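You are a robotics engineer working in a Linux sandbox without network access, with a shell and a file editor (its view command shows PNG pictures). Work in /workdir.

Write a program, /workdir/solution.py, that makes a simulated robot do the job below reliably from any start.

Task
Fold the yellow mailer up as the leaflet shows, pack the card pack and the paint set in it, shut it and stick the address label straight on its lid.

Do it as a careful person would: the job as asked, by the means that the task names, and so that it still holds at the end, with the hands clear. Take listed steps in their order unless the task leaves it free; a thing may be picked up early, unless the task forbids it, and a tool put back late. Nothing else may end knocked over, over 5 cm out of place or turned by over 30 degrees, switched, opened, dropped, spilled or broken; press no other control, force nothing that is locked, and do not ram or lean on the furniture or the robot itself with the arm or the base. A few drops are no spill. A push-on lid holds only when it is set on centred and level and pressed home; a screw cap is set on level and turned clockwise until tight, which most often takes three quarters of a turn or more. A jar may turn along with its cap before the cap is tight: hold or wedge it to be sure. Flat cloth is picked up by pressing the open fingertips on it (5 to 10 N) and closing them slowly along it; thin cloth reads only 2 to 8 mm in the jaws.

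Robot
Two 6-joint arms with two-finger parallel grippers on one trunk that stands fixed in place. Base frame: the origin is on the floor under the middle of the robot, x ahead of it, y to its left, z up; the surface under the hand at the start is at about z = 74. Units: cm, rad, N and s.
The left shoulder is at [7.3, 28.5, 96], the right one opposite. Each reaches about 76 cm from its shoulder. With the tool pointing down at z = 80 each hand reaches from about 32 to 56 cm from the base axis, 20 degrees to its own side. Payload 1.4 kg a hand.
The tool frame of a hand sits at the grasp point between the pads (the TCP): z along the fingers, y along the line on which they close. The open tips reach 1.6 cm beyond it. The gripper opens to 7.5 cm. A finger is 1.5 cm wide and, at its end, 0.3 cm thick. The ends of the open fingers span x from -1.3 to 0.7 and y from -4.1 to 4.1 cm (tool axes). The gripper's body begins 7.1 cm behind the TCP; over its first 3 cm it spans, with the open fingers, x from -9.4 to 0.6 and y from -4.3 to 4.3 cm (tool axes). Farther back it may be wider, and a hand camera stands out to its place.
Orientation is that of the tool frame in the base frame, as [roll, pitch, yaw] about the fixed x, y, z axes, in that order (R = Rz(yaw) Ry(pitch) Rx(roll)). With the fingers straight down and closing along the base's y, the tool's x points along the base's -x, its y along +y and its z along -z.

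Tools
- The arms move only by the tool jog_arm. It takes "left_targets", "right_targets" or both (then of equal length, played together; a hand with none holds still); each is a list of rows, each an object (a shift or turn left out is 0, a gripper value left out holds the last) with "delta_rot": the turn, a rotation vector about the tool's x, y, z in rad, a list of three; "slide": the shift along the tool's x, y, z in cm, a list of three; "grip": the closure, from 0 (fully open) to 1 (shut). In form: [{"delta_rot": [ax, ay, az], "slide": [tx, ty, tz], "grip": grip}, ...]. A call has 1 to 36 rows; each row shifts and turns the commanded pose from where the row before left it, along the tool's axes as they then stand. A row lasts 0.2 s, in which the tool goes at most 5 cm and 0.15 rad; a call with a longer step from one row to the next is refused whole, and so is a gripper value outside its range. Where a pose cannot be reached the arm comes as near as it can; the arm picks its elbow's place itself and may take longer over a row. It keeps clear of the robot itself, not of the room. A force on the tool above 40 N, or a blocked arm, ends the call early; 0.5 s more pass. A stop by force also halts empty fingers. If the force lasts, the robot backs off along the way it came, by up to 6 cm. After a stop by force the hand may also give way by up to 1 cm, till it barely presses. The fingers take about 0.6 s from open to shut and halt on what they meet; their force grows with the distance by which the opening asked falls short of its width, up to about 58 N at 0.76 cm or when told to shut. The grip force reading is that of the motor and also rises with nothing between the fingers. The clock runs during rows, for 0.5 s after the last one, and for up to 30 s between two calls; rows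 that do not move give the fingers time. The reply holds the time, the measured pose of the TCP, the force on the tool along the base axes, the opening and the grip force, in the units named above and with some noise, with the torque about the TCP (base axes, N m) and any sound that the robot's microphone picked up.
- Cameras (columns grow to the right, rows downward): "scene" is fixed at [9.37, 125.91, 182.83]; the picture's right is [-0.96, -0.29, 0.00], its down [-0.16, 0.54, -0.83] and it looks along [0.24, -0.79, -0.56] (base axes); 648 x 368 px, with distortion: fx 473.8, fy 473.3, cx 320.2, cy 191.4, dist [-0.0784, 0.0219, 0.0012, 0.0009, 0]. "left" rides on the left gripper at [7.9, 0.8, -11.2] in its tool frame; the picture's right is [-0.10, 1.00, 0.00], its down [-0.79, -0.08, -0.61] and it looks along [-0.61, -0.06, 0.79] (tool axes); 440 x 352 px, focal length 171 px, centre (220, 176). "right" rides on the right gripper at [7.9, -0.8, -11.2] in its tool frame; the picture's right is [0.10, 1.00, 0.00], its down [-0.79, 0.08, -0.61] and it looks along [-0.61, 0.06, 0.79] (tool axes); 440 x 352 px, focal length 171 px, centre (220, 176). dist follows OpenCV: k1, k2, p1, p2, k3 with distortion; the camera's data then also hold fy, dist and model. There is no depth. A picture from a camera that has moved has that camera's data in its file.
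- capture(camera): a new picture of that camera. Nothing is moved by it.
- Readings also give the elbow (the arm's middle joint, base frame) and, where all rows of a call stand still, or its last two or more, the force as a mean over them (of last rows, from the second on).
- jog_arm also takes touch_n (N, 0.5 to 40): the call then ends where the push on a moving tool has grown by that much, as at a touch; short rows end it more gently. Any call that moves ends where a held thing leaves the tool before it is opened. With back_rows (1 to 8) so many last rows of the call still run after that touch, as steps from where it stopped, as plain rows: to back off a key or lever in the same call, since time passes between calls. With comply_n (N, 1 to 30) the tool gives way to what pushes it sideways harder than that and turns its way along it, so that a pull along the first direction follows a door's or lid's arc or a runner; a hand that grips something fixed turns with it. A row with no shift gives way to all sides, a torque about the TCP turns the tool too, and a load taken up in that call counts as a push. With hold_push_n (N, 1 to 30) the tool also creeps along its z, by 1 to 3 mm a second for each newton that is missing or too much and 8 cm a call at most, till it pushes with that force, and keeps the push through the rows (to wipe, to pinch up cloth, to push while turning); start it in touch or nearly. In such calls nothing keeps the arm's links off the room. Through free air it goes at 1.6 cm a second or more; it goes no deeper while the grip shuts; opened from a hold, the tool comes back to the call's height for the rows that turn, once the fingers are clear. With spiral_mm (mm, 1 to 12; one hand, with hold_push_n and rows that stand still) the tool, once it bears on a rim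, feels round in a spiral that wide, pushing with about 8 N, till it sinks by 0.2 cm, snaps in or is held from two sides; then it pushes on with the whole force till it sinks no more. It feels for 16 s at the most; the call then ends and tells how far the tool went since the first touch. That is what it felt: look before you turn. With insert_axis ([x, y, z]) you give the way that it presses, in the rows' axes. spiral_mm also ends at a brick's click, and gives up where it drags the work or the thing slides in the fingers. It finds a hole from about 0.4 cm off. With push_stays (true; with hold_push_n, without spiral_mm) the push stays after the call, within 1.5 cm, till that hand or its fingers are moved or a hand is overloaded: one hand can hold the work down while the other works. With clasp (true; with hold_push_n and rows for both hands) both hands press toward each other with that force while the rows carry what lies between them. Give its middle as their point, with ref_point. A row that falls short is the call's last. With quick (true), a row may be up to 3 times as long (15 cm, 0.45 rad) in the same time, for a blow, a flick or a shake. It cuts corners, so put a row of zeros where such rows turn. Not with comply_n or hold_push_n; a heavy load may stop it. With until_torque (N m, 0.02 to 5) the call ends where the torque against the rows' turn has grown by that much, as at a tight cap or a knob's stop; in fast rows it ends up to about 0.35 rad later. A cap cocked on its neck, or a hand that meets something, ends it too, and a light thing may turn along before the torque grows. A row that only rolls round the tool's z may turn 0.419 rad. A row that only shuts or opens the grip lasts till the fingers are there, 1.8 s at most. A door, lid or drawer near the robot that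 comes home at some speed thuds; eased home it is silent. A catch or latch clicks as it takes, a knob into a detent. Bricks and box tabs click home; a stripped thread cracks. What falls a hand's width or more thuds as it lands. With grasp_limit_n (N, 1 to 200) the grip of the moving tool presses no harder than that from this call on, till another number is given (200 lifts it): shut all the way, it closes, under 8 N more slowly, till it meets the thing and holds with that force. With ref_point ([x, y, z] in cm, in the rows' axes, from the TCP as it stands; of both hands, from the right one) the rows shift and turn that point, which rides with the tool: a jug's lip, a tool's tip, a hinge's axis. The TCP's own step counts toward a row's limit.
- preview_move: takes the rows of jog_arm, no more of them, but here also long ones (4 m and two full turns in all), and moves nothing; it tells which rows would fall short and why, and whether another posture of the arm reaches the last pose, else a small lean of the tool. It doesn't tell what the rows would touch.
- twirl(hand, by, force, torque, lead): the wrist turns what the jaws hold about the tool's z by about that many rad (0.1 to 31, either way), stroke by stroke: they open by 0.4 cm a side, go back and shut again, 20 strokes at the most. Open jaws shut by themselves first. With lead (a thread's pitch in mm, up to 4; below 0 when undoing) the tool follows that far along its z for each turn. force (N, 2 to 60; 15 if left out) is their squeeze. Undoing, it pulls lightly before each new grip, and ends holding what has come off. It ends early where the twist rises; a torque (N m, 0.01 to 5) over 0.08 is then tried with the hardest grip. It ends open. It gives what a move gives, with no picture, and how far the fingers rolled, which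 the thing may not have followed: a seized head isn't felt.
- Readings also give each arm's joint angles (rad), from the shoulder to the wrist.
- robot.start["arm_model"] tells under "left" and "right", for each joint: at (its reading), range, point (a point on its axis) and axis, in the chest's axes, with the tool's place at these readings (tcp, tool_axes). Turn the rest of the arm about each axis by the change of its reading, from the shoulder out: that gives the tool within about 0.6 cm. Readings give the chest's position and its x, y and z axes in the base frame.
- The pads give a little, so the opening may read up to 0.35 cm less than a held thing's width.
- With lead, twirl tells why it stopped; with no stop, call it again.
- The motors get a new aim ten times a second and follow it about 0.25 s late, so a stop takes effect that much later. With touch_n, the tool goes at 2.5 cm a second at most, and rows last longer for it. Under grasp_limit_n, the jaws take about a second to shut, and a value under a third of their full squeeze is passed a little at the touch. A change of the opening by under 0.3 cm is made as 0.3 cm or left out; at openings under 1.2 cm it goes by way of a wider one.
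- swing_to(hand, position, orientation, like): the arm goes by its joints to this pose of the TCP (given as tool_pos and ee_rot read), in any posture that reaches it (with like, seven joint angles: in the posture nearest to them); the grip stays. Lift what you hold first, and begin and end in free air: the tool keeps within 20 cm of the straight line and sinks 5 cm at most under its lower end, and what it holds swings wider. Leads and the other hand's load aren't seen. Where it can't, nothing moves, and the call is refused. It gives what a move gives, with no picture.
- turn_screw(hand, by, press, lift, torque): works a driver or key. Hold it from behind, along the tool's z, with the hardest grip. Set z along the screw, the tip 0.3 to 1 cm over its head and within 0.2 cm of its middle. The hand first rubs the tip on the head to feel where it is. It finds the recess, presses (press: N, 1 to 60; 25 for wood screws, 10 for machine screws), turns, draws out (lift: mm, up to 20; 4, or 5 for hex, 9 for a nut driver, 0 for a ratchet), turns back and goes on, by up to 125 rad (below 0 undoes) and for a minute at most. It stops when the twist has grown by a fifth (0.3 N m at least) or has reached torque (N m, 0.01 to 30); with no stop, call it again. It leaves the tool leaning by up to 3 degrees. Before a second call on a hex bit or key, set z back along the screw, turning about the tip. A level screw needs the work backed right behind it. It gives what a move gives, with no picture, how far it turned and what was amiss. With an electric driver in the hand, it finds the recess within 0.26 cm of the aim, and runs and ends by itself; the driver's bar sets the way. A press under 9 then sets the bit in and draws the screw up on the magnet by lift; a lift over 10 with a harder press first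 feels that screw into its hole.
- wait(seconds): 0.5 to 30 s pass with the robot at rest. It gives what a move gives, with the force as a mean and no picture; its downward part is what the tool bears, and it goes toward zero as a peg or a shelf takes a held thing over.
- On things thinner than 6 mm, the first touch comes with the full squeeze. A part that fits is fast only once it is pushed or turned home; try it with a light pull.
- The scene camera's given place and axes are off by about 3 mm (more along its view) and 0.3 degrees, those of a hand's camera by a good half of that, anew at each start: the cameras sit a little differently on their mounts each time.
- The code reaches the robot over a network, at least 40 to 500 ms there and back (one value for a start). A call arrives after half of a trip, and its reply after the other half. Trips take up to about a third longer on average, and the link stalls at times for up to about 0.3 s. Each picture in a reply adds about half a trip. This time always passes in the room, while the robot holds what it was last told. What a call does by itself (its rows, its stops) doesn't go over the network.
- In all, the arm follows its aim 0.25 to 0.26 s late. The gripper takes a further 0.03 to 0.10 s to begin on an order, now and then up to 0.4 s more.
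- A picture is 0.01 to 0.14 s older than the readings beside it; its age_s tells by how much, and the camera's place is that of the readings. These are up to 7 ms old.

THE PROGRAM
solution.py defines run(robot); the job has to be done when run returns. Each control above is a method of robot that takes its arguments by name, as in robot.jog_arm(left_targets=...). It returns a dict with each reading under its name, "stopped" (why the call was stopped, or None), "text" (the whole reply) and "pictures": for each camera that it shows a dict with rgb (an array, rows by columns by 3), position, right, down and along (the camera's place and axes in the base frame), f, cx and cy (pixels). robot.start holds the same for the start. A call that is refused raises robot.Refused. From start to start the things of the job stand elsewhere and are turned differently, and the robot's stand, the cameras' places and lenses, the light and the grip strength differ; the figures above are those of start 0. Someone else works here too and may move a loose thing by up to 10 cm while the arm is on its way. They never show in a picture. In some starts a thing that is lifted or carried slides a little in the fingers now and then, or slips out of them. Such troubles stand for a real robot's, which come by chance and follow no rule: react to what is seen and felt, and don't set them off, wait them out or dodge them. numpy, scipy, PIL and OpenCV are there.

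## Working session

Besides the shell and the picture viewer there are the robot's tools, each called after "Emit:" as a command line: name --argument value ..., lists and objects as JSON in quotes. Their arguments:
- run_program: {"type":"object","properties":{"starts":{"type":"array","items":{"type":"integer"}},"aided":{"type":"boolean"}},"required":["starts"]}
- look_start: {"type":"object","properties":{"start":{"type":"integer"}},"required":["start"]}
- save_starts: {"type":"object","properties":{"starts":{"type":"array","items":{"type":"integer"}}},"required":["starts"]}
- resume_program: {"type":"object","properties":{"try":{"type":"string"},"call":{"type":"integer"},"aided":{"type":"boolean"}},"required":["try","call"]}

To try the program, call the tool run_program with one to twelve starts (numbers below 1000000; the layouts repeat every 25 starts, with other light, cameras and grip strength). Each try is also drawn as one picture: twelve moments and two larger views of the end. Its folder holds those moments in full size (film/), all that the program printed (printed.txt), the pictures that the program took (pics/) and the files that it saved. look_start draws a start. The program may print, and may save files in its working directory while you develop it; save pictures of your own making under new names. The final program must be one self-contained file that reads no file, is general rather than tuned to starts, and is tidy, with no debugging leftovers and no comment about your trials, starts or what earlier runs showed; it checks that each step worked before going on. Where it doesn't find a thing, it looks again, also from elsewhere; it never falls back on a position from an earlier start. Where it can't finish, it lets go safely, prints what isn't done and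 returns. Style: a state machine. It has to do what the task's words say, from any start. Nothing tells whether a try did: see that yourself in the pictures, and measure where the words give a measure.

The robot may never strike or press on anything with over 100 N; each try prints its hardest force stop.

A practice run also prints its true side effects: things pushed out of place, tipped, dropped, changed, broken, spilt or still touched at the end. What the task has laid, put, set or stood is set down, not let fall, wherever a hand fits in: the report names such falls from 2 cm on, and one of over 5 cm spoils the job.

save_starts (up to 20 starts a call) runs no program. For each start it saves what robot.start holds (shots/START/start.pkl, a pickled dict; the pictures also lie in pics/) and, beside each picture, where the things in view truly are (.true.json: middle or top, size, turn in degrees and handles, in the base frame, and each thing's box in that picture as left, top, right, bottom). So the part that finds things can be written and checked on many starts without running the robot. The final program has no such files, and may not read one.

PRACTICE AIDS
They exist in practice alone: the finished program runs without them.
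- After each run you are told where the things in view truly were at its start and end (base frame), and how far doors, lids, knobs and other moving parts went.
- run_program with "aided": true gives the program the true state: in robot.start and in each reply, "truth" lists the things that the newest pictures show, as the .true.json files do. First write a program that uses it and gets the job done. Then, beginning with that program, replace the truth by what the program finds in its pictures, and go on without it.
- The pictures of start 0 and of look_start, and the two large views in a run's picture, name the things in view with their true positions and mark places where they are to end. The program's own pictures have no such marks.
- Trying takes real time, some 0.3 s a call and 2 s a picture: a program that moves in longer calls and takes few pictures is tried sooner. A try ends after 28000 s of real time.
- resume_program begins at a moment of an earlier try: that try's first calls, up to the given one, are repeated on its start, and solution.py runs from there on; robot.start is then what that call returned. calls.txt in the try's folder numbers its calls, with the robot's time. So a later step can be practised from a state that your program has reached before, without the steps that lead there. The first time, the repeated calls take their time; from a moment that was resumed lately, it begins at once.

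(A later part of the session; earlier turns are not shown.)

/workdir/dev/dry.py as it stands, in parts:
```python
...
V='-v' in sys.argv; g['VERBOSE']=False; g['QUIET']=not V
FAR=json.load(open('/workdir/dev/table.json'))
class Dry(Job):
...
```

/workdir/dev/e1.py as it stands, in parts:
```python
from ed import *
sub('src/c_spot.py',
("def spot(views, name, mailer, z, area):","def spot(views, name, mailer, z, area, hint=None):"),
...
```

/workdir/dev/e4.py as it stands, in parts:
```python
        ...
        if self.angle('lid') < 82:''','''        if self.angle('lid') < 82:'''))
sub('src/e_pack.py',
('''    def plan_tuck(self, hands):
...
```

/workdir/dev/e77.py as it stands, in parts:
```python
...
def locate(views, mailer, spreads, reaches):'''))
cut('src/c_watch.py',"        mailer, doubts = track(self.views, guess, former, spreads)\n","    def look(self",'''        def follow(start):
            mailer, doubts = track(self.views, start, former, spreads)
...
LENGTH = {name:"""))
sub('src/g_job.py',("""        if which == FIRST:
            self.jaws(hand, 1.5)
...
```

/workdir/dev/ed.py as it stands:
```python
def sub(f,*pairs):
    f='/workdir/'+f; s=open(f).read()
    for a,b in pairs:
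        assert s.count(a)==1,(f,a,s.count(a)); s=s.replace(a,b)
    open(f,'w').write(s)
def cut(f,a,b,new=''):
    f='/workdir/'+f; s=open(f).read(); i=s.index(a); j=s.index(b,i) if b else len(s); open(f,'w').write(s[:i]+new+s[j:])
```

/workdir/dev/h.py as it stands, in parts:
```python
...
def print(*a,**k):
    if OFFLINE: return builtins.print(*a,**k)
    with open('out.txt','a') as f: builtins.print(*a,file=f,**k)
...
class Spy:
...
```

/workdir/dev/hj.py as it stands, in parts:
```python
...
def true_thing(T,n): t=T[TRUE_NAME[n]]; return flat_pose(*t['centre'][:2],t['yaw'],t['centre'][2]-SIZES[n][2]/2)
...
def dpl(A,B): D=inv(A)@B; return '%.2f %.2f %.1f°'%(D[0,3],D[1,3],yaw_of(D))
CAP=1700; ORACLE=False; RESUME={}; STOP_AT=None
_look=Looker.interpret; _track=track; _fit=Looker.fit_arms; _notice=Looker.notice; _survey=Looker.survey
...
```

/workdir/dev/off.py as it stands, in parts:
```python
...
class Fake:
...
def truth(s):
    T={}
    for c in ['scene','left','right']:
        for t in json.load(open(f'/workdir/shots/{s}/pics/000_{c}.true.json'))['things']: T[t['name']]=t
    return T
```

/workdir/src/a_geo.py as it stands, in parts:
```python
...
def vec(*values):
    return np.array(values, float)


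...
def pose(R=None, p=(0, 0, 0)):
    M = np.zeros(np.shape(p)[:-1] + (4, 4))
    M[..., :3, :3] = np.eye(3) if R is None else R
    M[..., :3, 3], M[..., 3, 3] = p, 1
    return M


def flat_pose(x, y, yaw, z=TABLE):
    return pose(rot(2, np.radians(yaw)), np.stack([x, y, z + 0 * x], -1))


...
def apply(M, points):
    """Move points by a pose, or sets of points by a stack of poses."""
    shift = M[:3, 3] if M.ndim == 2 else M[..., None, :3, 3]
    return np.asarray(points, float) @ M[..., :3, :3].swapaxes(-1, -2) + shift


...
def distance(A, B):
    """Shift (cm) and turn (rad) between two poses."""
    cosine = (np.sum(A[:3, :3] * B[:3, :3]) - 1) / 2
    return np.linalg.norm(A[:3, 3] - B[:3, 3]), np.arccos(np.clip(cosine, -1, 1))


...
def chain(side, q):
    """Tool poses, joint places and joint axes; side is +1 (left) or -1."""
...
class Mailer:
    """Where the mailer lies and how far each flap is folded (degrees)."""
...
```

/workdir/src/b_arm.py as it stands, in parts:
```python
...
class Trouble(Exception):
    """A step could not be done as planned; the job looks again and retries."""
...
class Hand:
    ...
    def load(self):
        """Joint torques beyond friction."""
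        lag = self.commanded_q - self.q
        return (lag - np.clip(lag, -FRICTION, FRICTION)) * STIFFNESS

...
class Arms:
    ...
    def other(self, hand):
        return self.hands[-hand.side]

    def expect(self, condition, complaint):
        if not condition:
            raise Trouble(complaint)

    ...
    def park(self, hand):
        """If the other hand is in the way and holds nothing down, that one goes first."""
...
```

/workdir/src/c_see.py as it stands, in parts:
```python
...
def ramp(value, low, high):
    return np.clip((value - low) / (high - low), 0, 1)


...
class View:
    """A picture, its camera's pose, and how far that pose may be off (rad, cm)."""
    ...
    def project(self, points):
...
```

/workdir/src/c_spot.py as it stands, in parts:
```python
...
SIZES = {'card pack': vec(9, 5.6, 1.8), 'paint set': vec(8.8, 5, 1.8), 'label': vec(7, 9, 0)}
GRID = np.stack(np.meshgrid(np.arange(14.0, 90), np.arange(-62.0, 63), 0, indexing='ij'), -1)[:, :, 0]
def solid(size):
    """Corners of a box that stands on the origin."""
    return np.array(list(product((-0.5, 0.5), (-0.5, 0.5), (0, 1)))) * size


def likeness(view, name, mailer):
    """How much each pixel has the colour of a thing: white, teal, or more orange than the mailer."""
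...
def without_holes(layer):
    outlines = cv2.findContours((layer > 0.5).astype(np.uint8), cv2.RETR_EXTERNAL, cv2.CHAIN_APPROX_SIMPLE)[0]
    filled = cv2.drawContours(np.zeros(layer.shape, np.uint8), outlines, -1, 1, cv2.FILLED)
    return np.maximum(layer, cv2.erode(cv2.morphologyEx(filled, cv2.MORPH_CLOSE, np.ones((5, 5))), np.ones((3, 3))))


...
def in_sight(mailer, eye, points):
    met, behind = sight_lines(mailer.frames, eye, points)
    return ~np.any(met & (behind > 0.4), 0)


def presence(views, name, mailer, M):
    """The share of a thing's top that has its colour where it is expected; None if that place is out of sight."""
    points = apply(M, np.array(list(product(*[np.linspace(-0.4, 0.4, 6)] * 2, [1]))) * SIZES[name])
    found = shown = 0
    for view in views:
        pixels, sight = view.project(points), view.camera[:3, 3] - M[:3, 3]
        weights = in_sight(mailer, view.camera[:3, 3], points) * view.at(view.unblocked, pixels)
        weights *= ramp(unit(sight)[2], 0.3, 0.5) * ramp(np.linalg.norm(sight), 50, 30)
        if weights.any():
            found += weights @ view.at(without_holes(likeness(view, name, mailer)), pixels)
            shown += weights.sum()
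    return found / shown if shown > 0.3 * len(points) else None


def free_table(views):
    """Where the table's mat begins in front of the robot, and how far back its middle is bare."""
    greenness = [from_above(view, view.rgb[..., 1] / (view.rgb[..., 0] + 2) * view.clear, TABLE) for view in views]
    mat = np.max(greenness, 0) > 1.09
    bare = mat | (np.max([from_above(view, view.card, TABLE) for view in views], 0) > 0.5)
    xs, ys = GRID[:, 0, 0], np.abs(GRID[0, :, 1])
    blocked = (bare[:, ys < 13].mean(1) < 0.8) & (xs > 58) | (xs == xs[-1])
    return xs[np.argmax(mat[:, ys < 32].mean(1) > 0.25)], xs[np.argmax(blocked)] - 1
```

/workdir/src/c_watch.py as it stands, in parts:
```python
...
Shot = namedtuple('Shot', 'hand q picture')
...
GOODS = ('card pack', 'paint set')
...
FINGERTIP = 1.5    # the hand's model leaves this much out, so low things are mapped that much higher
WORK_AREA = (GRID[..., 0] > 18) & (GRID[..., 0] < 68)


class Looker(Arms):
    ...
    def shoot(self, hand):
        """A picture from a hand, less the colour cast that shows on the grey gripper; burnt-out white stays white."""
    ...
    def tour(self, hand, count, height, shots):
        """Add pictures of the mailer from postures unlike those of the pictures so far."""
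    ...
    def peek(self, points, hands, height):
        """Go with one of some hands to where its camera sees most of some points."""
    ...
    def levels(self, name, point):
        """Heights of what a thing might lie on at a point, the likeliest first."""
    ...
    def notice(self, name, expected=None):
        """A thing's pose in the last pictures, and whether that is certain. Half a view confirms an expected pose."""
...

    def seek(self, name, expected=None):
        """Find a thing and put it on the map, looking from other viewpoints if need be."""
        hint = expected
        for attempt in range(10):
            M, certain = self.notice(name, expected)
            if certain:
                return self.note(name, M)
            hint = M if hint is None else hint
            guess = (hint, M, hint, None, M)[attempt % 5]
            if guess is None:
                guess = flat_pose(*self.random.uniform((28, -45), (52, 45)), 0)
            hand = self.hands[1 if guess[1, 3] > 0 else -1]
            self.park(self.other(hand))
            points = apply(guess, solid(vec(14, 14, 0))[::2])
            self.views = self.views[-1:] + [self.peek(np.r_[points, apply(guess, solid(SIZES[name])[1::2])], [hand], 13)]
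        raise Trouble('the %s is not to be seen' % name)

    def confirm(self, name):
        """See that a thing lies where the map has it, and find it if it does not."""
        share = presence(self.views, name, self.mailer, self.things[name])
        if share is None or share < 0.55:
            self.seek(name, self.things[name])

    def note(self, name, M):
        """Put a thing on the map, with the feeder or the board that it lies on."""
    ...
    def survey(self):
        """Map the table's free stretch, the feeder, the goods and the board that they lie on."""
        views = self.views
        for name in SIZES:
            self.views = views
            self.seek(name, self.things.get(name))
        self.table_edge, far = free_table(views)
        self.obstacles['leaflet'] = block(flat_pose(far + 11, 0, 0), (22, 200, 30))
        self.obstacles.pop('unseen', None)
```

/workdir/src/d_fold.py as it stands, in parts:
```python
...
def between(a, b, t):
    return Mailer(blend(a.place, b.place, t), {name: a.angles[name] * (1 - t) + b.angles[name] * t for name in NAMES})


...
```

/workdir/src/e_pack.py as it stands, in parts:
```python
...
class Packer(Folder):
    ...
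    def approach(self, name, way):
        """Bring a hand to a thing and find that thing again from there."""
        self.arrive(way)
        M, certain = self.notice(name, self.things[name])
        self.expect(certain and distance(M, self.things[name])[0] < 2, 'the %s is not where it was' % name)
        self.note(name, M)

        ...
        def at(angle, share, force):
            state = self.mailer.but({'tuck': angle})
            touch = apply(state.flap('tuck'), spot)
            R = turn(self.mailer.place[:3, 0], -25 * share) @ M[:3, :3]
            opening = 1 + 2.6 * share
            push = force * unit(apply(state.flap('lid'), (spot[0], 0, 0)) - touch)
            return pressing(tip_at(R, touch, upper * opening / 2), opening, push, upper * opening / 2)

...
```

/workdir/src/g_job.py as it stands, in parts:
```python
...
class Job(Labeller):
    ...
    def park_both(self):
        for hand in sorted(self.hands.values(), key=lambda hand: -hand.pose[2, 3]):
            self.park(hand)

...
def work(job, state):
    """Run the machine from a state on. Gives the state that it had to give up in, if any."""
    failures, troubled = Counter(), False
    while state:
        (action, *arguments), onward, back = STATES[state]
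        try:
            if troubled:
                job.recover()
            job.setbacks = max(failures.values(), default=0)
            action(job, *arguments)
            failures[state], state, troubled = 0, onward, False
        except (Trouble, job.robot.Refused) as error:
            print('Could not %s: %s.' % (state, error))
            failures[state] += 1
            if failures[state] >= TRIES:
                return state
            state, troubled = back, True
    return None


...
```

```bash
cd /workdir; grep -l "Could not stick the label on: stopped" runs/07*/out.txt; for f in $(grep -l "Could not stick the label on: stopped" runs/07[3-7]*/out.txt); do echo == $f; grep -B5 -A14 "Could not stick the label on: stopped" $f | cut -c1-170; tail -1 $f; done; grep "is not to be seen" runs/07*/out.txt | cut -c1-130
```

```text
runs/076_start80/out.txt
runs/076_start95/out.txt
== runs/076_start80/out.txt
 LOOK #749 1108s cpu0.1 fit 0.57 off 0.24 -0.11 0.4° |  | ERR  
 NOTICE #749 label True true 47.7 20.1 -87 z81.5 off 0.29 -0.22 0.1° dz0.0 in box frame -24.17 1.36 14.6°
#750 1110s l [-23.4 -2.1 9.8] m[0.02 0.1 -0.08] 0.3° F [1 -1 2] o6.46 
#751 1110s l [-23.4 -2.1 9.8] m[-0.01 0.12 -0.01] 0.2° F [-0 -0 -0] o6.46 
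#752 1114s l [-23.9 -1.2 8.2] m[-0.15 -0.36 -0.2 ] 0.8° F [-0 -3 1] o0.72 stopped in row 12 (left hand): the held thing left the tool; the commanded 
Could not stick the label on: stopped in row 12 (left hand): the held thing left the tool; the commanded pose is now the measured one.
#753 1115s l [-23.9 -1 8.4] m[0.04 0.2 0.17] 0.6° F [0 -1 1] o3.19 
#754 1116s l [-22.6 -5.8 13.3] m[0.04 0.07 0 ] 0.3° F [0 1 -1] o3.19 
#755 1120s l [-30.6 -16.4 19.5] m[0.11 -0.11 0.02] 0.4° F [0 0 -2] o0.00 
 LOOK #757 1120s cpu0.2 fit 0.61 off 0.10 -0.12 0.9° |  | ERR  
== CK 757 make room to finish t=1120 Lfe=90 fr=89 Lo=90 Rfe=90 Lr=91 Li=89 Ro=90 Lbe=90 ba=91 Rr=86 Ri=93 Rbe=90 Rw=90 Lw=94 li=91 tu=88
== CK 757 stick the label on t=1120 Lfe=90 fr=89 Lo=90 Rfe=90 Lr=91 Li=89 Ro=90 Lbe=90 ba=91 Rr=86 Ri=93 Rbe=90 Rw=90 Lw=94 li=91 tu=88
 > take the label left (46, 0, -1) cost 1.7 k5 trunk/link1:4.1 Rw/finger9:4.7
#758 1124s l [-23 -4 12] m[-0.26 0.16 0.02] 0.4° F [0 -1 2] o6.54 
 LOOK #760 1124s cpu0.1 fit 0.53 off 0.26 -0.17 -0.2° |  | ERR  
 NOTICE #760 label True true 48.2 20.2 -87 z81.5 off 0.27 -0.15 0.1° dz0.0 in box frame -24.37 1.83 14.6°
#761 1126s l [-23.9 -1.8 9.9] m[-0.2 0.06 0.02] 0.2° F [-0 -4 -0] o6.54 
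#762 1126s l [-23.8 -1.7 9.9] m[-0.15 0.14 0.05] 0.4° F [0 0 -0] o6.54 
#763 1127s l [-23.6 -1.8 9.8] m[0.06 0.07 -0.05] 0.3° F [1 2 -0] o6.54 
#764 1130s l [-23.9 -0.3 8.4] m[0.16 0.21 0.01] 0.8° F [-0 1 1] o0.76 
END None t=1201
== runs/076_start95/out.txt
 LOOK #769 1374s cpu0.2 fit 0.50 off 0.04 -0.09 -0.2° |  | ERR  
 NOTICE #769 label True true 41.7 24.0 -100 z81.5 off 0.19 0.23 -0.1° dz0.0 in box frame -24.25 -4.69 0.7°
#770 1376s l [-24.2 -8.1 9.6] m[0.16 -0.36 -0.36] 1.0° F [-1 -2 1] o6.52 
#771 1377s l [-24.3 -7.7 10 ] m[0.07 0.07 0.04] 0.3° F [1 -0 -1] o6.52 
#772 1382s l [-24.2 -6.4 8.4] m[0.19 0.19 0 ] 0.9° F [0 1 1] o0.83 stopped in row 11 (left hand): the held thing left the tool; the commanded 
Could not stick the label on: stopped in row 11 (left hand): the held thing left the tool; the commanded pose is now the measured one.
#773 1384s l [-24.2 -6.3 8.4] m[0.02 0.05 0.03] 0.1° F [1 0 0] o3.31 
#774 1386s l [-24.1 -10.7 13.8] m[-0.02 -0.12 -0.14] 0.3° F [0 1 -2] o3.31 
#775 1390s l [-27.7 -16.2 19.3] m[-0.07 -0.1 -0.19] 0.4° F [1 -1 -1] o0.00 
 LOOK #777 1390s cpu0.3 fit 0.67 off -0.00 0.04 -0.2° |  | ERR  
== CK 777 make room to finish t=1390 Ri=100 Rr=79 Ro=90 fr=89 Rfe=90 Rbe=90 Lfe=90 Rw=89 Lo=90 ba=91 Lr=90 Lbe=90 Li=89 li=91 Lw=93 tu=88
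== CK 777 stick the label on t=1390 Ri=100 Rr=79 Ro=90 fr=89 Rfe=90 Rbe=90 Lfe=90 Rw=89 Lo=90 ba=91 Lr=90 Lbe=90 Li=89 li=91 Lw=93 tu=88
 > take the label left (54, 0, -1) cost 1.7 k4 Rw/finger9:4.9 trunk/link8:6.5
#778 1396s l [-24 -9.6 12.7] m[0.2 0.15 0.32] 0.5° F [0 2 0] o6.44 
 LOOK #780 1396s cpu0.1 fit 0.54 off 0.07 -0.10 -0.1° |  | ERR  
 NOTICE #780 label True true 42.5 24.0 -100 z81.5 off 0.25 0.19 -0.6° dz0.0 in box frame -24.40 -3.90 0.7°
#781 1398s l [-24.4 -7.3 9.8] m[0.07 -0.36 -0.2 ] 0.5° F [-0 -2 1] o6.44 
#782 1399s l [-24.5 -6.8 10.1] m[-0.01 0.17 0.11] 0.2° F [0 -2 0] o6.44 
#783 1400s l [-24.4 -6.7 10.2] m[0.05 0.23 0.24] 0.7° F [1 2 -1] o6.44 
#784 1401s l [-24.5 -6.8 10.1] m[-0.02 0.13 0.15] 0.2° F [0 -0 -0] o6.44 
END stopped t=1437
runs/070_start0/out.txt:Could not stick the label on: the label is not to be seen.
runs/070_start0/out.txt:Could not stick the label on: the label is not to be seen.
runs/070_start0/out.txt:Could not stick the label on: the label is not to be seen.
runs/070_start0/out.txt:Could not stick the label on: the label is not to be seen.
runs/070_start1/out.txt:Could not pack the paint set: the paint set is not to be seen.
runs/070_start11/out.txt:Could not stick the label on: the label is not to be seen.
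runs/070_start11/out.txt:Could not stick the label on: the label is not to be seen.
runs/070_start11/out.txt:Could not stick the label on: the label is not to be seen.
runs/070_start11/out.txt:Could not stick the label on: the label is not to be seen.
runs/070_start15/out.txt:Could not stick the label on: the label is not to be seen.
runs/070_start2/out.txt:Could not stick the label on: the label is not to be seen.
runs/070_start21/out.txt:Could not pack the paint set: the paint set is not to be seen.
runs/070_start8/out.txt:Could not pack the card pack: the card pack is not to be seen.
runs/071_start7/out.txt:Could not stick the label on: the label is not to be seen.
runs/071_start7/out.txt:Could not stick the label on: the label is not to be seen.
runs/071_start7/out.txt:Could not stick the label on: the label is not to be seen.
runs/071_start7/out.txt:Could not stick the label on: the label is not to be seen.
runs/071_start7/out.txt:Could not stick the label on: the label is not to be seen.
runs/072_start70/out.txt:Could not pack the paint set: the paint set is not to be seen.
runs/072_start70/out.txt:Could not pack the paint set: the paint set is not to be seen.
runs/072_start70/out.txt:Could not pack the paint set: the paint set is not to be seen.
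runs/072_start70/out.txt:Could not pack the paint set: the paint set is not to be seen.
runs/075_start82/out.txt:Could not calibrate the arms: the label is not to be seen.
runs/075_start82/out.txt:Could not make room to fold the first side: the label is not to be seen.
```

```bash
cd /workdir/dev; cat > /tmp/e3.py <<'EOF'
import sys; sys.path.insert(0,'/workdir/dev')
from ed import *
cut('src/c_spot.py','def presence(','def free_table(','''def visibility(view, mailer, points):
    """How well a view shows each of some points: from near by, from above and with nothing in between."""
    eye = view.camera[:3, 3]
    far = np.linalg.norm(eye - points, axis=1)
    free = in_sight(mailer, eye, points) * view.at(view.unblocked, view.project(points))
    return free * ramp((eye - points)[:, 2] / far, 0.3, 0.5) * ramp(far, 50, 30)


def presence(views, name, mailer, M):
    """The share of a thing's top that has its colour where it is expected; None if that place is out of sight."""
    points = apply(M, np.array(list(product(*[np.linspace(-0.4, 0.4, 6)] * 2, [1]))) * SIZES[name])
    found = shown = 0
    for view in views:
        weights = visibility(view, mailer, points)
        if weights.any():
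            found += weights @ view.at(without_holes(likeness(view, name, mailer)), view.project(points))
            shown += weights.sum()
    return found / shown if shown > 0.3 * len(points) else None


def round_about(M, reach):
    """Weights on the grid that fall off with the distance from a pose, if there is one."""
    return 0 if M is None else np.exp(-np.sum((GRID - M[:3, 3])[..., :2] ** 2, -1) / (2 * reach ** 2))


''')
cut('src/c_watch.py','    def seek(','    def confirm(','''    def seek(self, name, expected=None):
        """Find a thing and put it on the map.

        Look where it was, by its companion and at what might be it, and ever less where it has not shown up."""
        company = sum(round_about(self.things.get(item), 10) for item in GOODS if name in GOODS)
        odds, fresh = IN_REACH * (0.01 + round_about(expected, 6) + 0.2 * company), self.views
        z = self.levels(name, vec(0, 0, 0) if expected is None else expected[:3, 3])[0]
        cells = (GRID + (z + SIZES[name][2]) * Z).reshape(-1, 3)
        for _ in range(14):
            M, certain = self.notice(name, expected)
            if certain:
                return self.note(name, M)
            for view in fresh:
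                odds *= 1 - 0.7 * visibility(view, self.mailer, cells).reshape(odds.shape)
            merits = cv2.GaussianBlur(odds * (1 + 10 * round_about(M, 4)), (0, 0), 3)
            guess = cells[merits.argmax()]
            hand = self.hands[1 if guess[1] > 0 else -1]
            self.park(self.other(hand))
            fresh = [self.peek(guess + np.r_[solid(vec(14, 14, 0))[::2], solid(vec(6, 6, 0))[::2]], [hand], 13)]
            odds *= 1 - 0.3 * round_about(pose(None, guess), 6)
            self.views = self.views[-1:] + fresh
        raise Trouble('the %s is not to be seen' % name)

''')
sub('src/c_watch.py',
 ("WORK_AREA = (GRID[..., 0] > 18) & (GRID[..., 0] < 68)\n",
  "WORK_AREA = (GRID[..., 0] > 18) & (GRID[..., 0] < 68)\nIN_REACH = WORK_AREA * ramp(np.hypot(GRID[..., 0] - 6, np.abs(GRID[..., 1]) - 26), 60, 45)\n"),
 ("        for name in SIZES:\n            self.views = views\n", "        for name in reversed(SIZES):\n            self.views = views\n"))
sub('src/e_pack.py',
 ("""        self.expect(certain and distance(M, self.things[name])[0] < 2, 'the %s is not where it was' % name)
""","""        if not certain or distance(M, self.things[name])[0] > 2:
            self.astray.add(name)
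            raise Trouble('the %s is not where it was' % name)
"""))
EOF
python3 /tmp/e3.py && ./mk; cat off.py | head -70; ls ../runs/077_start96 | grep -v -E "^(look|ck)_" | tr '\n' ' '
```

```text
import sys,os,pickle,json
os.environ['OPENBLAS_NUM_THREADS']='1'
def load(*files):
    import glob,linecache
    text=''.join(open(f).read() for f in sorted(glob.glob('/workdir/src/[a-g]_*.py'))+['/workdir/'+f for f in files]); linecache.cache['sol']=(len(text),None,text.splitlines(True),'sol')
    g={'__name__':'solmod'}; exec(compile(text,'sol','exec'),g); return g
class Refused(Exception): pass
class Fake:
    Refused=Refused
    def __init__(s,g,st=1):
        s.g=g; s.start={k:v for k,v in pickle.load(open(f'/workdir/shots/{st}/start.pkl','rb')).items()}; s.r=dict(s.start); s.r['stopped']=None; s.r['text']=''; s.r.pop('truth',None); [d.update({h+k:[0,0,0] for h in('left','right') for k in('_wrist_force','_ft_torque')}) for d in(s.r,s.start)]
    def jog_arm(s,**k):
        g=s.g; Ro=g['Rotation']; r=s.r=dict(s.r); n=0
        for h in('left','right'):
            M=g['pose'](Ro.from_euler('xyz',r[h+'_ee_rot']).as_matrix(),r[h+'_tool_pos'])
            for row in k.get(h+'_targets',[]):
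                M=M@g['twist'](row.get('delta_rot',[0]*3)+row.get('slide',[0]*3)); s.m=getattr(s,"thing",None) or .3; r[h+'_opening']=max(s.m,7.5*(1-row['grip'])); n=max(n,len(k[h+'_targets']))
            r[h+'_ee_rot']=Ro.from_matrix(M[:3,:3]).as_euler('xyz'); r[h+'_tool_pos']=M[:3,3]
        r['time']+=.2*n+.8; return r
    def wait(s,seconds): s.r['time']+=seconds; return s.r
def truth(s):
    T={}
    for c in ['scene','left','right']:
        for t in json.load(open(f'/workdir/shots/{s}/pics/000_{c}.true.json'))['things']: T[t['name']]=t
    return T
cal_0023.pkl cal_0055.pkl calls.txt film film.png out.txt pics printed.txt solution.py thing_0023_c.pkl thing_0023_l.pkl thing_0023_p.pkl thing_0055_c.pkl thing_0057_c.pkl thing_0057_l.pkl thing_0057_p.pkl thing_0551_c.pkl thing_0555_c.pkl thing_0576_p.pkl thing_0579_p.pkl thing_0594_l.pkl thing_0594_p.pkl thing_0597_p.pkl thing_0616_p.pkl thing_0619_p.pkl thing_0692_l.pkl 
```

```bash
cd /workdir/dev; cat > tseek.py <<'EOF'
from dry import *
PIC=P=None
pic=pickle.load(open('/workdir/runs/077_start96/cal_0023.pkl','rb'))['shots'][0][3]
base=View(pic,np.eye(4))
import copy
class S(Job):
    def glance(s,hand):
        v=copy.copy(base); v.camera=hand.pose@hand.mount; s.n+=1; s.where.append('%s(%.0f %.0f)'%(hand.name[0],*hand.pose[:2,3])); return v
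    def notice(s,name,expected=None):
        T=true_thing(s.T,name); pts=apply(T,solid(SIZES[name])[1::2])
        seen=max(visibility(v,s.mailer,pts).min() for v in s.views)
        if seen>0.5: return T,True
        if seen>0.15 and s.random.random()<.5: return T,False
        if name=='card pack': return [flat_pose(58,-52,0),flat_pose(66,-10,0)][s.random.integers(2)],False
        return None,False
for st in map(int,sys.argv[1:]):
    T=truth(st); job=S(Spy(Fake(g,st))); job.T=T; t=T['yellow mailer']; job.mailer=Mailer(flat_pose(*t['centre'][:2],t['yaw'])); job.park_both(); job.n=0; job.where=[]
    shots=[]; job.shoot=lambda h: Shot(h,h.q,None)
    for h in job.hands.values(): job.tour(h,3,14,shots)
    views=[]
    for s in shots+[job.shoot(h) for h in job.hands.values()]:
        v=copy.copy(base); v.camera=chain(s.hand.side,s.q)[0]@s.hand.mount; views.append(v)
    out=[]; t0=time.time()
    for name in reversed(SIZES):
        job.views=views; job.where=[]
        try: job.seek(name)
        except Trouble as e: out.append('FAIL')
        out.append(name[0]+':'+''.join(job.where))
    print(st,*out,'%.0fs'%(time.time()-t0),flush=True)
EOF
(python3 tseek.py 0 2 4 6 8 10 12 14 16 18 20 22 24 > d1.txt 2>&1 & python3 tseek.py 1 3 5 7 9 11 13 15 17 19 21 23 > d2.txt 2>&1; wait); cat d1.txt d2.txt | cut -c1-200 | head -40
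```

```text
Traceback (most recent call last):
  File "/workdir/dev/tseek.py", line 19, in <module>
    for h in job.hands.values(): job.tour(h,3,14,shots)
                                 ~~~~~~~~^^^^^^^^^^^^^^
  File "sol", line 1245, in tour
    self.travel(hand, poses[cdist(inverse(hand.side, poses)[0] * weights, used).min(1).argmax()], 0)
                            ~~~~~^^^^^^^^^^^^^^^^^^^^^^^^^^^^^^^^^^^^^^^^^^^^^^
ValueError: XB must be a 2-dimensional array.
Traceback (most recent call last):
  File "/workdir/dev/tseek.py", line 19, in <module>
    for h in job.hands.values(): job.tour(h,3,14,shots)
                                 ~~~~~~~~^^^^^^^^^^^^^^
  File "sol", line 1245, in tour
    self.travel(hand, poses[cdist(inverse(hand.side, poses)[0] * weights, used).min(1).argmax()], 0)
                            ~~~~~^^^^^^^^^^^^^^^^^^^^^^^^^^^^^^^^^^^^^^^^^^^^^^
ValueError: XB must be a 2-dimensional array.
```

```bash
cd /workdir/dev; sed -i 's/shots=\[\]; job.shoot=lambda h: Shot(h,h.q,None)/job.shoot=lambda h: Shot(h,h.q,None); shots=[job.shoot(h) for h in job.hands.values()]/' tseek.py; (python3 tseek.py 0 2 4 6 8 10 12 14 16 18 20 22 24 > d1.txt 2>&1 & python3 tseek.py 1 3 5 7 9 11 13 15 17 19 21 23 > d2.txt 2>&1; wait); cat d1.txt d2.txt | cut -c1-200 | head -40
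```

```text
0 l: p:r(28 -48)l(26 53)l(24 43)r(30 -59)l(49 34)r(32 -32)r(24 -11)l(47 21)l(43 42)r(20 -61)l(25 51)r(46 -51) c:r(53 -51) 2s
2 FAIL l:r(33 -50)l(26 54)r(28 -44)l(24 36)l(43 35)r(46 -51)r(24 -16)r(33 -56)l(43 54)l(53 22)r(20 -58)l(52 38)l(29 41)r(55 -33) p:r(30 -51)l(24 53)l(26 36)r(28 -41) c:r(36 -48)r(37 -59)r(43 -51)r(31 
4 l:r(33 -50)l(28 45)r(28 -43)l(38 42)r(40 -44)l(36 54)r(20 -7)r(33 -61)r(54 -33)r(28 -36)l(44 36) p: c: 1s
6 l: p:r(27 -50)l(34 56)r(51 -41)l(28 36)r(29 -28) c:r(53 -36) 1s
8 l:r(33 -49)l(28 45) p: c: 0s
10 l: p:r(28 -48) c:r(31 -52)r(30 -63) 0s
12 l: p: c: 0s
14 FAIL l:r(33 -49)l(28 45)r(28 -43)l(44 41)l(28 54)r(46 -50)r(36 -59)r(22 -16)l(46 52)l(27 27)l(18 41)l(51 21)r(50 -32)r(20 -43) p:r(29 -53)l(29 49)r(34 -39)l(27 33)l(38 53)r(26 -30)l(26 39)l(52 33)r
16 FAIL l:r(33 -49)l(28 45)r(28 -43)l(44 41)l(28 54)r(46 -50)r(36 -59)r(22 -16)l(46 52)l(27 27)l(18 41)l(51 21)r(22 -47)r(49 -32) p:r(29 -52) c:r(34 -53)r(51 -51)r(33 -47) 2s
18 l: p:r(28 -48)l(26 53)l(24 44)r(30 -59)l(49 34)r(32 -32) c:r(30 -46) 1s
20 l: p: c:r(36 -45)r(47 -46)r(28 -35)r(27 -51) 0s
22 l:r(34 -42)l(30 50)l(22 47)r(41 -46)r(23 -63)r(18 -53)l(44 38) FAIL p:r(31 -51)l(28 54)l(30 50)r(23 -33)r(42 -42)l(42 35)r(27 -4)l(21 21)l(41 23)l(24 61)r(51 -29)r(42 -57)r(27 -42)r(21 -10) c:r(52 
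24 l:r(33 -49)l(28 45)r(28 -43)l(38 42)r(40 -43)l(36 54)r(34 -57)r(20 -10)l(24 38)r(18 -61)r(54 -31)l(46 35) p: c:r(32 -36)r(49 -46)r(47 -38)r(25 -37) 2s
1 l:r(33 -48)l(28 45)r(28 -43)l(37 42)r(27 -56)l(36 54)r(47 -44)l(26 32)l(49 27)r(54 -24)l(49 33) p:r(34 -46) c: 2s
3 l: p:r(27 -49) c:r(33 -51)r(32 -63)r(35 -39) 1s
5 FAIL l:r(33 -49)l(28 45)r(28 -43)l(44 41)l(28 54)r(46 -50)r(36 -59)r(22 -16)l(45 53)l(27 27)l(30 40)l(54 23)r(23 -37)r(55 -32) FAIL p:r(30 -50)l(24 53)l(26 36)r(28 -40)l(44 35)r(30 -59)l(51 28)l(46 
7 l:r(33 -50)l(28 45)r(28 -43)l(44 41)l(28 54)r(46 -51)r(25 -15)r(33 -56)l(27 28)l(46 42)l(44 15) p:r(26 -50)l(26 50)r(18 -50)r(39 -44) c:r(43 -44) 2s
9 FAIL l:r(35 -51)l(28 56)r(20 -42)l(30 37)l(40 50)r(47 -45)r(42 -50)l(25 27)l(38 19)r(33 -52)r(53 -25)l(26 46)l(20 63)r(19 -55) p: c:r(28 -40)r(47 -43) 2s
11 l: FAIL p:r(27 -50)l(26 53)l(24 43)r(26 -38)r(33 -63)r(47 -52)l(48 33)l(44 49)l(49 30)r(25 -11)r(24 -25)l(26 27)l(27 40)l(48 18) FAIL c:r(49 -46)l(27 49)r(31 -48)r(28 -42)l(42 51)l(24 33)r(22 -31)l
13 l: p:l(30 51)r(28 -51)r(26 -44) c:r(34 -40)r(35 -47)r(50 -47) 1s
15 l:r(33 -47)l(28 45) p:r(34 -44) c:r(35 -45)r(35 -55)r(26 -41) 1s
17 l:r(33 -47)l(28 45)r(28 -42)r(36 -52)l(44 34)l(28 57)l(21 28)l(35 59)r(50 -21)r(20 -59)l(51 36)l(26 41) FAIL p:r(33 -52)r(48 -32)l(28 43)l(24 41)r(27 -59)r(28 -54)r(21 -8)l(42 41)r(37 -41)l(57 21)l
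19 l: p: c:r(30 -39)r(32 -43)r(44 -39)r(28 -48)l(32 50)l(24 39)r(23 -33) 1s
21 l:r(33 -49)l(28 45)r(28 -43)l(38 42)r(40 -43)l(36 54)r(34 -57)r(20 -10)l(24 38)r(18 -61)r(54 -31)l(46 35) p:r(47 -28) c:r(51 -28)r(54 -29) 2s
23 l: FAIL p:r(27 -50)l(26 54)l(24 44)r(26 -38)r(35 -57)r(23 -14)l(50 33)l(48 46)r(26 -28)l(30 25)l(22 57)r(52 -28)l(34 39)r(29 -50) c:r(48 -47)l(26 48)r(33 -51)r(30 -49)l(45 38)l(27 30)r(27 -12)l(36 
```

```bash
cd /workdir/dev; cat > /tmp/e4.py <<'EOF'
import sys; sys.path.insert(0,'/workdir/dev')
from ed import *
cut('src/c_watch.py','    def seek(','    def confirm(','''    def seek(self, name, expected=None):
        """Find a thing and put it on the map.

        Look where it was, by its companion, at what might be it and where no picture has been, but not again and again."""
        company = sum(round_about(self.things.get(item), 10) for item in GOODS if name in GOODS)
        odds, untried = 0.01 + round_about(expected, 6) + 0.1 * company, IN_REACH
        z = self.levels(name, vec(0, 0, 0) if expected is None else expected[:3, 3])[0]
        cells, fresh = (GRID + (z + SIZES[name][2]) * Z).reshape(-1, 3), self.views
        for _ in range(14):
            M, certain = self.notice(name, expected)
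            if certain:
                return self.note(name, M)
            shown = np.max([visibility(view, self.mailer, cells) for view in fresh], 0)
            odds = odds * (1 - 0.8 * shown.reshape(IN_REACH.shape))
            guess = cells[cv2.GaussianBlur((odds + 0.1 * round_about(M, 4)) * untried, (0, 0), 3).argmax()]
            untried = untried * (1 - 0.6 * round_about(pose(None, guess), 7))
            hand = self.hands[1 if guess[1] > 0 else -1]
            self.park(self.other(hand))
            fresh = [self.peek(guess + np.r_[solid(vec(14, 14, 0))[::2], solid(vec(6, 6, 0))[::2]], [hand], 13)]
            self.views = self.views[-1:] + fresh
        raise Trouble('the %s is not to be seen' % name)

''')
sub('dev/tseek.py',
 ("import copy\n","import copy\nbase.unblocked=np.ones_like(base.unblocked); cv2.fillPoly(base.unblocked,[np.array([(220,148),(305,260),(290,352),(150,352),(115,260)])],0)\n"),
 ("""        seen=max(visibility(v,s.mailer,pts).min() for v in s.views)
        if seen>0.5: return T,True
        if seen>0.15 and s.random.random()<.5: return T,False
""","""        seen=max(visibility(v,s.mailer,pts).mean() for v in s.views)
        if seen>0.8: return T,True
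        if seen>0.2 and s.random.random()<.75: return T,False
"""))
EOF
python3 /tmp/e4.py && ./mk;  (python3 tseek.py 0 2 4 6 8 10 12 14 16 18 20 22 24 > d1.txt 2>&1 & python3 tseek.py 1 3 5 7 9 11 13 15 17 19 21 23 > d2.txt 2>&1; wait); cat d1.txt d2.txt | cut -c1-200 | head -40
```

```text
0 l:l(40 33) p:r(48 -47) c:r(39 -53) 1s
2 l:l(41 26) p:r(47 -45) c: 0s
4 l: p: c: 0s
6 l:l(36 28) p:r(49 -36) c:r(53 -39) 1s
8 l:l(25 48)r(28 -55)r(21 -41)l(44 51)l(34 37) p: c: 1s
10 l:l(39 26) p:r(34 -46) c:r(31 -44) 1s
12 l: p:r(33 -26) c: 0s
14 l:l(49 20)l(48 20) p:r(51 -41) c:r(50 -46) 1s
16 l:l(42 34) p:r(41 -46) c:r(40 -47) 1s
18 l: p:r(27 -40) c:r(29 -43) 0s
20 l: p: c:r(41 -47) 0s
22 l:l(48 31) p:r(52 -40) c: 0s
24 l: p: c: 0s
1 l: p:r(37 -42) c:r(41 -37) 0s
3 l: p:r(32 -46) c:r(33 -45) 0s
5 l:l(44 22) p:r(54 -38) c:r(53 -43) 1s
7 l:l(47 25) p:r(48 -49) c:r(46 -48) 1s
9 l: p: c: 0s
11 l: p:r(40 -40) c: 0s
13 l:l(32 29)l(32 27) p:r(37 -37) c:r(31 -42) 1s
15 l:l(29 38) p: c: 0s
17 l: p:r(40 -23) c:r(47 -23) 0s
19 l: p: c: 0s
21 l:l(49 39)l(48 40) p:r(50 -22) c:r(50 -30) 1s
23 l: p:l(32 47)r(30 -49)r(36 -49) c:r(27 -46) 1s
```

```bash
cd /workdir/dev; python3 - <<'EOF'
from ed import *
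sub('src/g_job.py', ("except (Trouble, job.robot.Refused) as error:", "except (Trouble, np.linalg.LinAlgError, job.robot.Refused) as error:"))
EOF
sed -i 's/^CAP=1700/CAP=1900/' hj.py; ./mk; timeout 100 python3 dry.py 9 | cut -c1-150; cp -r ../src src_bak12
```

```text
start 9 40.5 -1.9 -127 [24.0, 72.0]
  drags ['41.0 0.0 -90 fr Ri Li Rbe Lbe'] | undone None cpu 23 sim 802
```

Emit:
run_program --starts '[120,121,122,123,124,125,126,127,128,129,130,131]' --aided true

```text
start 120: the program ran to its end; ended at 1216 s after 679 calls; force stops 0; side effects: none; picture: runs/079_start120/film.png
truly, at the start (base frame, cm): yellow mailer middle [43.2, -6.2, 74.1], turned -119.0 degrees; card pack middle [43.0, -46.8, 76.0], turned 16.0 degrees; yellow mailer inside top [43.5, -6.4, 74.3], turned -119.0 degrees; paint set middle [41.0, -37.0, 76.0], turned 9.0 degrees; address label middle [41.3, 24.4, 81.5], turned -100.0 degrees; yellow mailer front wall middle [35.3, -2.0, 74.1], turned to 0.0 degrees (shut 90.0, open 0.0); yellow mailer right inner wall middle [34.0, -23.0, 74.1], turned to 0.0 degrees (shut 90.0, open 0.0); yellow mailer right wall top middle [35.6, -20.1, 74.1], turned to 0.0 degrees (shut 90.0, open 0.0); yellow mailer right front ear middle [29.9, -12.2, 74.1], turned to -0.0 degrees (shut 90.0, open 0.0); yellow mailer left front ear middle [41.0, 8.2, 74.1], turned to -0.0 degrees (shut 90.0, open 0.0); yellow mailer right outer wall middle [37.2, -17.1, 74.1], turned to -0.0 degrees (shut 90.0, open 0.0); yellow mailer right back ear middle [45.4, -20.6, 74.1], turned to 0.0 degrees (shut 90.0, open 0.0); yellow mailer left outer wall middle [49.1, 4.7, 74.1], turned to -0.0 degrees (shut 90.0, open 0.0); small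 goods board middle [42.0, -41.9, 74.5], turned 12.0 degrees; yellow mailer left wall top middle [50.7, 7.6, 74.1], turned to 0.0 degrees (shut 90.0, open 0.0); label feeder middle [45.0, 23.8, 77.7], turned -100.0 degrees
truly, at the end (base frame, cm): address label middle [46.5, -3.7, 80.2], turned -90.0 degrees; label feeder middle [45.0, 23.8, 77.7], turned -100.0 degrees; small goods board middle [42.0, -41.9, 74.5], turned 12.0 degrees; yellow mailer right wall top middle [46.2, -13.0, 80.3], turned to 88.5 degrees (shut 90.0, open 0.0); folded painting t-shirt middle [42.0, 46.5, 77.1], turned -89.0 degrees; yellow mailer right outer wall middle [46.2, -13.3, 77.2], turned to 89.6 degrees (shut 90.0, open 0.0); yellow mailer right inner wall middle [46.3, -12.6, 77.3], turned to 90.9 degrees (shut 90.0, open 0.0); folded painting t-shirt middle [43.0, 46.9, 75.0], turned -91.0 degrees; yellow mailer front wall middle [40.5, -3.8, 77.2], turned to 89.3 degrees (shut 90.0, open 0.0); yellow mailer lid middle [46.5, -3.9, 80.0], turned to 91.2 degrees (shut 90.0, open 0.0); yellow mailer left wall top middle [46.6, 5.1, 80.3], turned to 89.3 degrees (shut 90.0, open 0.0); yellow mailer left outer wall middle [46.6, 5.4, 77.2], turned to 89.5 degrees (shut 90.0, open 0.0); yellow mailer left inner wall middle [46.6, 4.7, 77.3], turned to 90.1 degrees (shut 90.0, open 0.0); yellow mailer left lid wing middle [46.6, 4.1, 77.8], turned to 94.8 degrees (shut 90.0, open 0.0); blue ringed brush middle [62.0, -51.2, 76.1], turned -90.0 degrees; red ringed brush middle [62.0, -54.4, 76.1], turned -90.0 degrees
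truly, parts that move: yellow mailer front wall turns from 90 (shut) to 0 (open) degrees: 0 at the start, 0 to 147.2 on the way, 89.3 at the end; yellow mailer right inner wall turns from 90 (shut) to 0 (open) degrees: 0 at the start, 0 to 139.3 on the way, 90.9 at the end; yellow mailer right wall top turns from 90 (shut) to 0 (open) degrees: 0 at the start, -2.3 to 90.1 on the way, 88.5 at the end; yellow mailer right front ear turns from 90 (shut) to 0 (open) degrees: -0 at the start, -28.2 to 168.8 on the way, 89.5 at the end; yellow mailer left front ear turns from 90 (shut) to 0 (open) degrees: -0 at the start, -28.2 to 165 on the way, 89.5 at the end; yellow mailer right outer wall turns from 90 (shut) to 0 (open) degrees: -0 at the start, -0.1 to 90.6 on the way, 89.6 at the end; yellow mailer right back ear turns from 90 (shut) to 0 (open) degrees: 0 at the start, 0 to 172 on the way, 89.5 at the end; yellow mailer left outer wall turns from 90 (shut) to 0 (open) degrees: -0 at the start, -0.1 to 100.8 on the way, 89.5 at the end
END None

start 121: the program ran to its end; ended at 1258 s after 710 calls; force stops 0; side effects: none; picture: runs/079_start121/film.png
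truly, at the start (base frame, cm): yellow mailer middle [44.4, 3.1, 74.2], turned -106.0 degrees; card pack middle [45.2, -24.6, 76.0], turned -84.0 degrees; yellow mailer inside top [44.8, 3.0, 74.3], turned -106.0 degrees; paint set middle [55.2, -24.3, 76.0], turned -91.0 degrees; address label middle [51.1, 39.3, 81.5], turned -77.0 degrees; yellow mailer left front ear middle [39.0, 16.6, 74.2], turned to -0.0 degrees (shut 90.0, open 0.0); yellow mailer left outer wall middle [47.7, 15.0, 74.2], turned to -0.0 degrees (shut 90.0, open 0.0); yellow mailer front wall middle [35.8, 5.5, 74.2], turned to -0.0 degrees (shut 90.0, open 0.0); yellow mailer left wall top middle [48.6, 18.3, 74.2], turned to -0.0 degrees (shut 90.0, open 0.0); yellow mailer right front ear middle [32.8, -5.7, 74.2], turned to -0.0 degrees (shut 90.0, open 0.0); yellow mailer left inner wall middle [49.5, 21.5, 74.2], turned to -0.0 degrees (shut 90.0, open 0.0); yellow mailer right wall top middle [40.1, -12.1, 74.2], turned to -0.0 degrees (shut 90.0, open 0.0); yellow mailer right inner wall middle [39.3, -15.3, 74.2], turned to -0.0 degrees (shut 90.0, open 0.0); yellow mailer right outer wall middle [41.1, -8.9, 74.2], turned to 0.0 degrees (shut 90.0, open 0.0); yellow mailer left back ear middle [56.0, 11.9, 74.1], turned to 0.0 degrees (shut 90.0, open 0.0); yellow mailer back wall middle [53.0, 0.7, 74.1], turned to 0.0 degrees (shut 90.0, open 0.0)
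truly, at the end (base frame, cm): address label middle [42.3, 7.5, 80.2], turned -96.0 degrees; yellow mailer left wall top middle [42.9, 16.4, 80.3], turned to 83.0 degrees (shut 90.0, open 0.0); yellow mailer left outer wall middle [42.9, 16.7, 77.2], turned to 89.6 degrees (shut 90.0, open 0.0); yellow mailer left inner wall middle [42.8, 16.0, 77.3], turned to 96.3 degrees (shut 90.0, open 0.0); small goods board middle [50.2, -24.4, 74.5], turned -89.0 degrees; yellow mailer front wall middle [36.1, 8.0, 77.2], turned to 89.3 degrees (shut 90.0, open 0.0); yellow mailer lid middle [42.0, 7.4, 80.0], turned to 91.1 degrees (shut 90.0, open 0.0); label feeder middle [54.8, 40.1, 77.7], turned -77.0 degrees; yellow mailer right wall top middle [41.1, -1.6, 80.3], turned to 87.1 degrees (shut 90.0, open 0.0); yellow mailer right outer wall middle [41.0, -1.9, 77.2], turned to 89.6 degrees (shut 90.0, open 0.0); yellow mailer right inner wall middle [41.1, -1.2, 77.3], turned to 92.2 degrees (shut 90.0, open 0.0); yellow mailer right lid wing middle [41.2, -0.8, 77.8], turned to 90.6 degrees (shut 90.0, open 0.0); folded painting t-shirt middle [47.0, 61.5, 77.1], turned -89.0 degrees; blue ringed brush middle [67.0, -36.2, 76.1], turned -90.0 degrees; folded painting t-shirt middle [48.0, 61.9, 75.0], turned -91.0 degrees; red ringed brush middle [67.0, -39.3, 76.1], turned -90.0 degrees
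truly, parts that move: yellow mailer left front ear turns from 90 (shut) to 0 (open) degrees: -0 at the start, -21.2 to 172 on the way, 89.5 at the end; yellow mailer left outer wall turns from 90 (shut) to 0 (open) degrees: -0 at the start, -0.2 to 90.6 on the way, 89.6 at the end; yellow mailer front wall turns from 90 (shut) to 0 (open) degrees: -0 at the start, -0 to 144.3 on the way, 89.3 at the end; yellow mailer left wall top turns from 90 (shut) to 0 (open) degrees: -0 at the start, -2.3 to 89.9 on the way, 83 at the end; yellow mailer right front ear turns from 90 (shut) to 0 (open) degrees: -0 at the start, -21.2 to 160.8 on the way, 89.5 at the end; yellow mailer left inner wall turns from 90 (shut) to 0 (open) degrees: -0 at the start, -0.2 to 140.4 on the way, 96.3 at the end; yellow mailer right wall top turns from 90 (shut) to 0 (open) degrees: -0 at the start, -2.5 to 88.9 on the way, 87.1 at the end; yellow mailer right inner wall turns from 90 (shut) to 0 (open) degrees: -0 at the start, -5.1 to 135.6 on the way, 92.2 at the end
END None

start 122: the program ran to its end; ended at 1441 s after 675 calls; force stops 1, the hardest at 40 N; side effects: none; picture: runs/079_start122/film.png
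truly, at the start (base frame, cm): yellow mailer middle [45.4, -14.4, 74.2], turned -66.0 degrees; card pack middle [43.1, -43.5, 76.0], turned -82.0 degrees; yellow mailer inside top [45.8, -14.3, 74.3], turned -66.0 degrees; paint set middle [53.1, -42.9, 76.0], turned -89.0 degrees; address label middle [52.4, 24.4, 81.5], turned -69.0 degrees; yellow mailer left front ear middle [32.7, -7.3, 74.1], turned to 0.0 degrees (shut 90.0, open 0.0); yellow mailer left inner wall middle [37.8, 3.1, 74.2], turned to -0.0 degrees (shut 90.0, open 0.0); yellow mailer left wall top middle [39.1, 0.1, 74.2], turned to -0.0 degrees (shut 90.0, open 0.0); yellow mailer left outer wall middle [40.5, -3.0, 74.2], turned to -0.0 degrees (shut 90.0, open 0.0); yellow mailer front wall middle [37.3, -18.0, 74.1], turned to 0.0 degrees (shut 90.0, open 0.0); yellow mailer left back ear middle [48.9, -0.2, 74.2], turned to 0.0 degrees (shut 90.0, open 0.0); yellow mailer back wall middle [53.7, -10.8, 74.2], turned to -0.0 degrees (shut 90.0, open 0.0); small goods board middle [48.1, -43.2, 74.6], turned -86.0 degrees; yellow mailer left lid wing middle [57.6, 2.3, 74.2], turned to 0.0 degrees (shut 90.0, open 0.0); yellow mailer right front ear middle [42.0, -28.6, 74.1], turned to -0.0 degrees (shut 90.0, open 0.0); yellow mailer lid middle [61.7, -7.3, 74.2], turned to 0.0 degrees (shut 90.0, open 0.0)
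truly, at the end (base frame, cm): address label middle [44.1, 0.5, 80.2], turned -88.0 degrees; yellow mailer right wall top middle [44.1, -8.5, 80.3], turned to 80.1 degrees (shut 90.0, open 0.0); yellow mailer left wall top middle [43.7, 9.5, 80.2], turned to 90.5 degrees (shut 90.0, open 0.0); small goods board middle [48.0, -43.6, 74.5], turned -87.0 degrees; yellow mailer left outer wall middle [43.7, 9.8, 77.2], turned to 89.6 degrees (shut 90.0, open 0.0); yellow mailer right outer wall middle [44.1, -8.9, 77.2], turned to 89.6 degrees (shut 90.0, open 0.0); label feeder middle [55.9, 25.8, 77.7], turned -69.0 degrees; yellow mailer right inner wall middle [44.1, -8.1, 77.4], turned to 99.1 degrees (shut 90.0, open 0.0); yellow mailer left inner wall middle [43.7, 9.1, 77.2], turned to 88.8 degrees (shut 90.0, open 0.0); folded painting t-shirt middle [52.0, 46.5, 77.1], turned -89.0 degrees; folded painting t-shirt middle [53.0, 46.9, 75.0], turned -91.0 degrees; yellow mailer front wall middle [38.0, 0.4, 77.2], turned to 89.3 degrees (shut 90.0, open 0.0); yellow mailer lid middle [44.0, 0.5, 80.0], turned to 91.0 degrees (shut 90.0, open 0.0)
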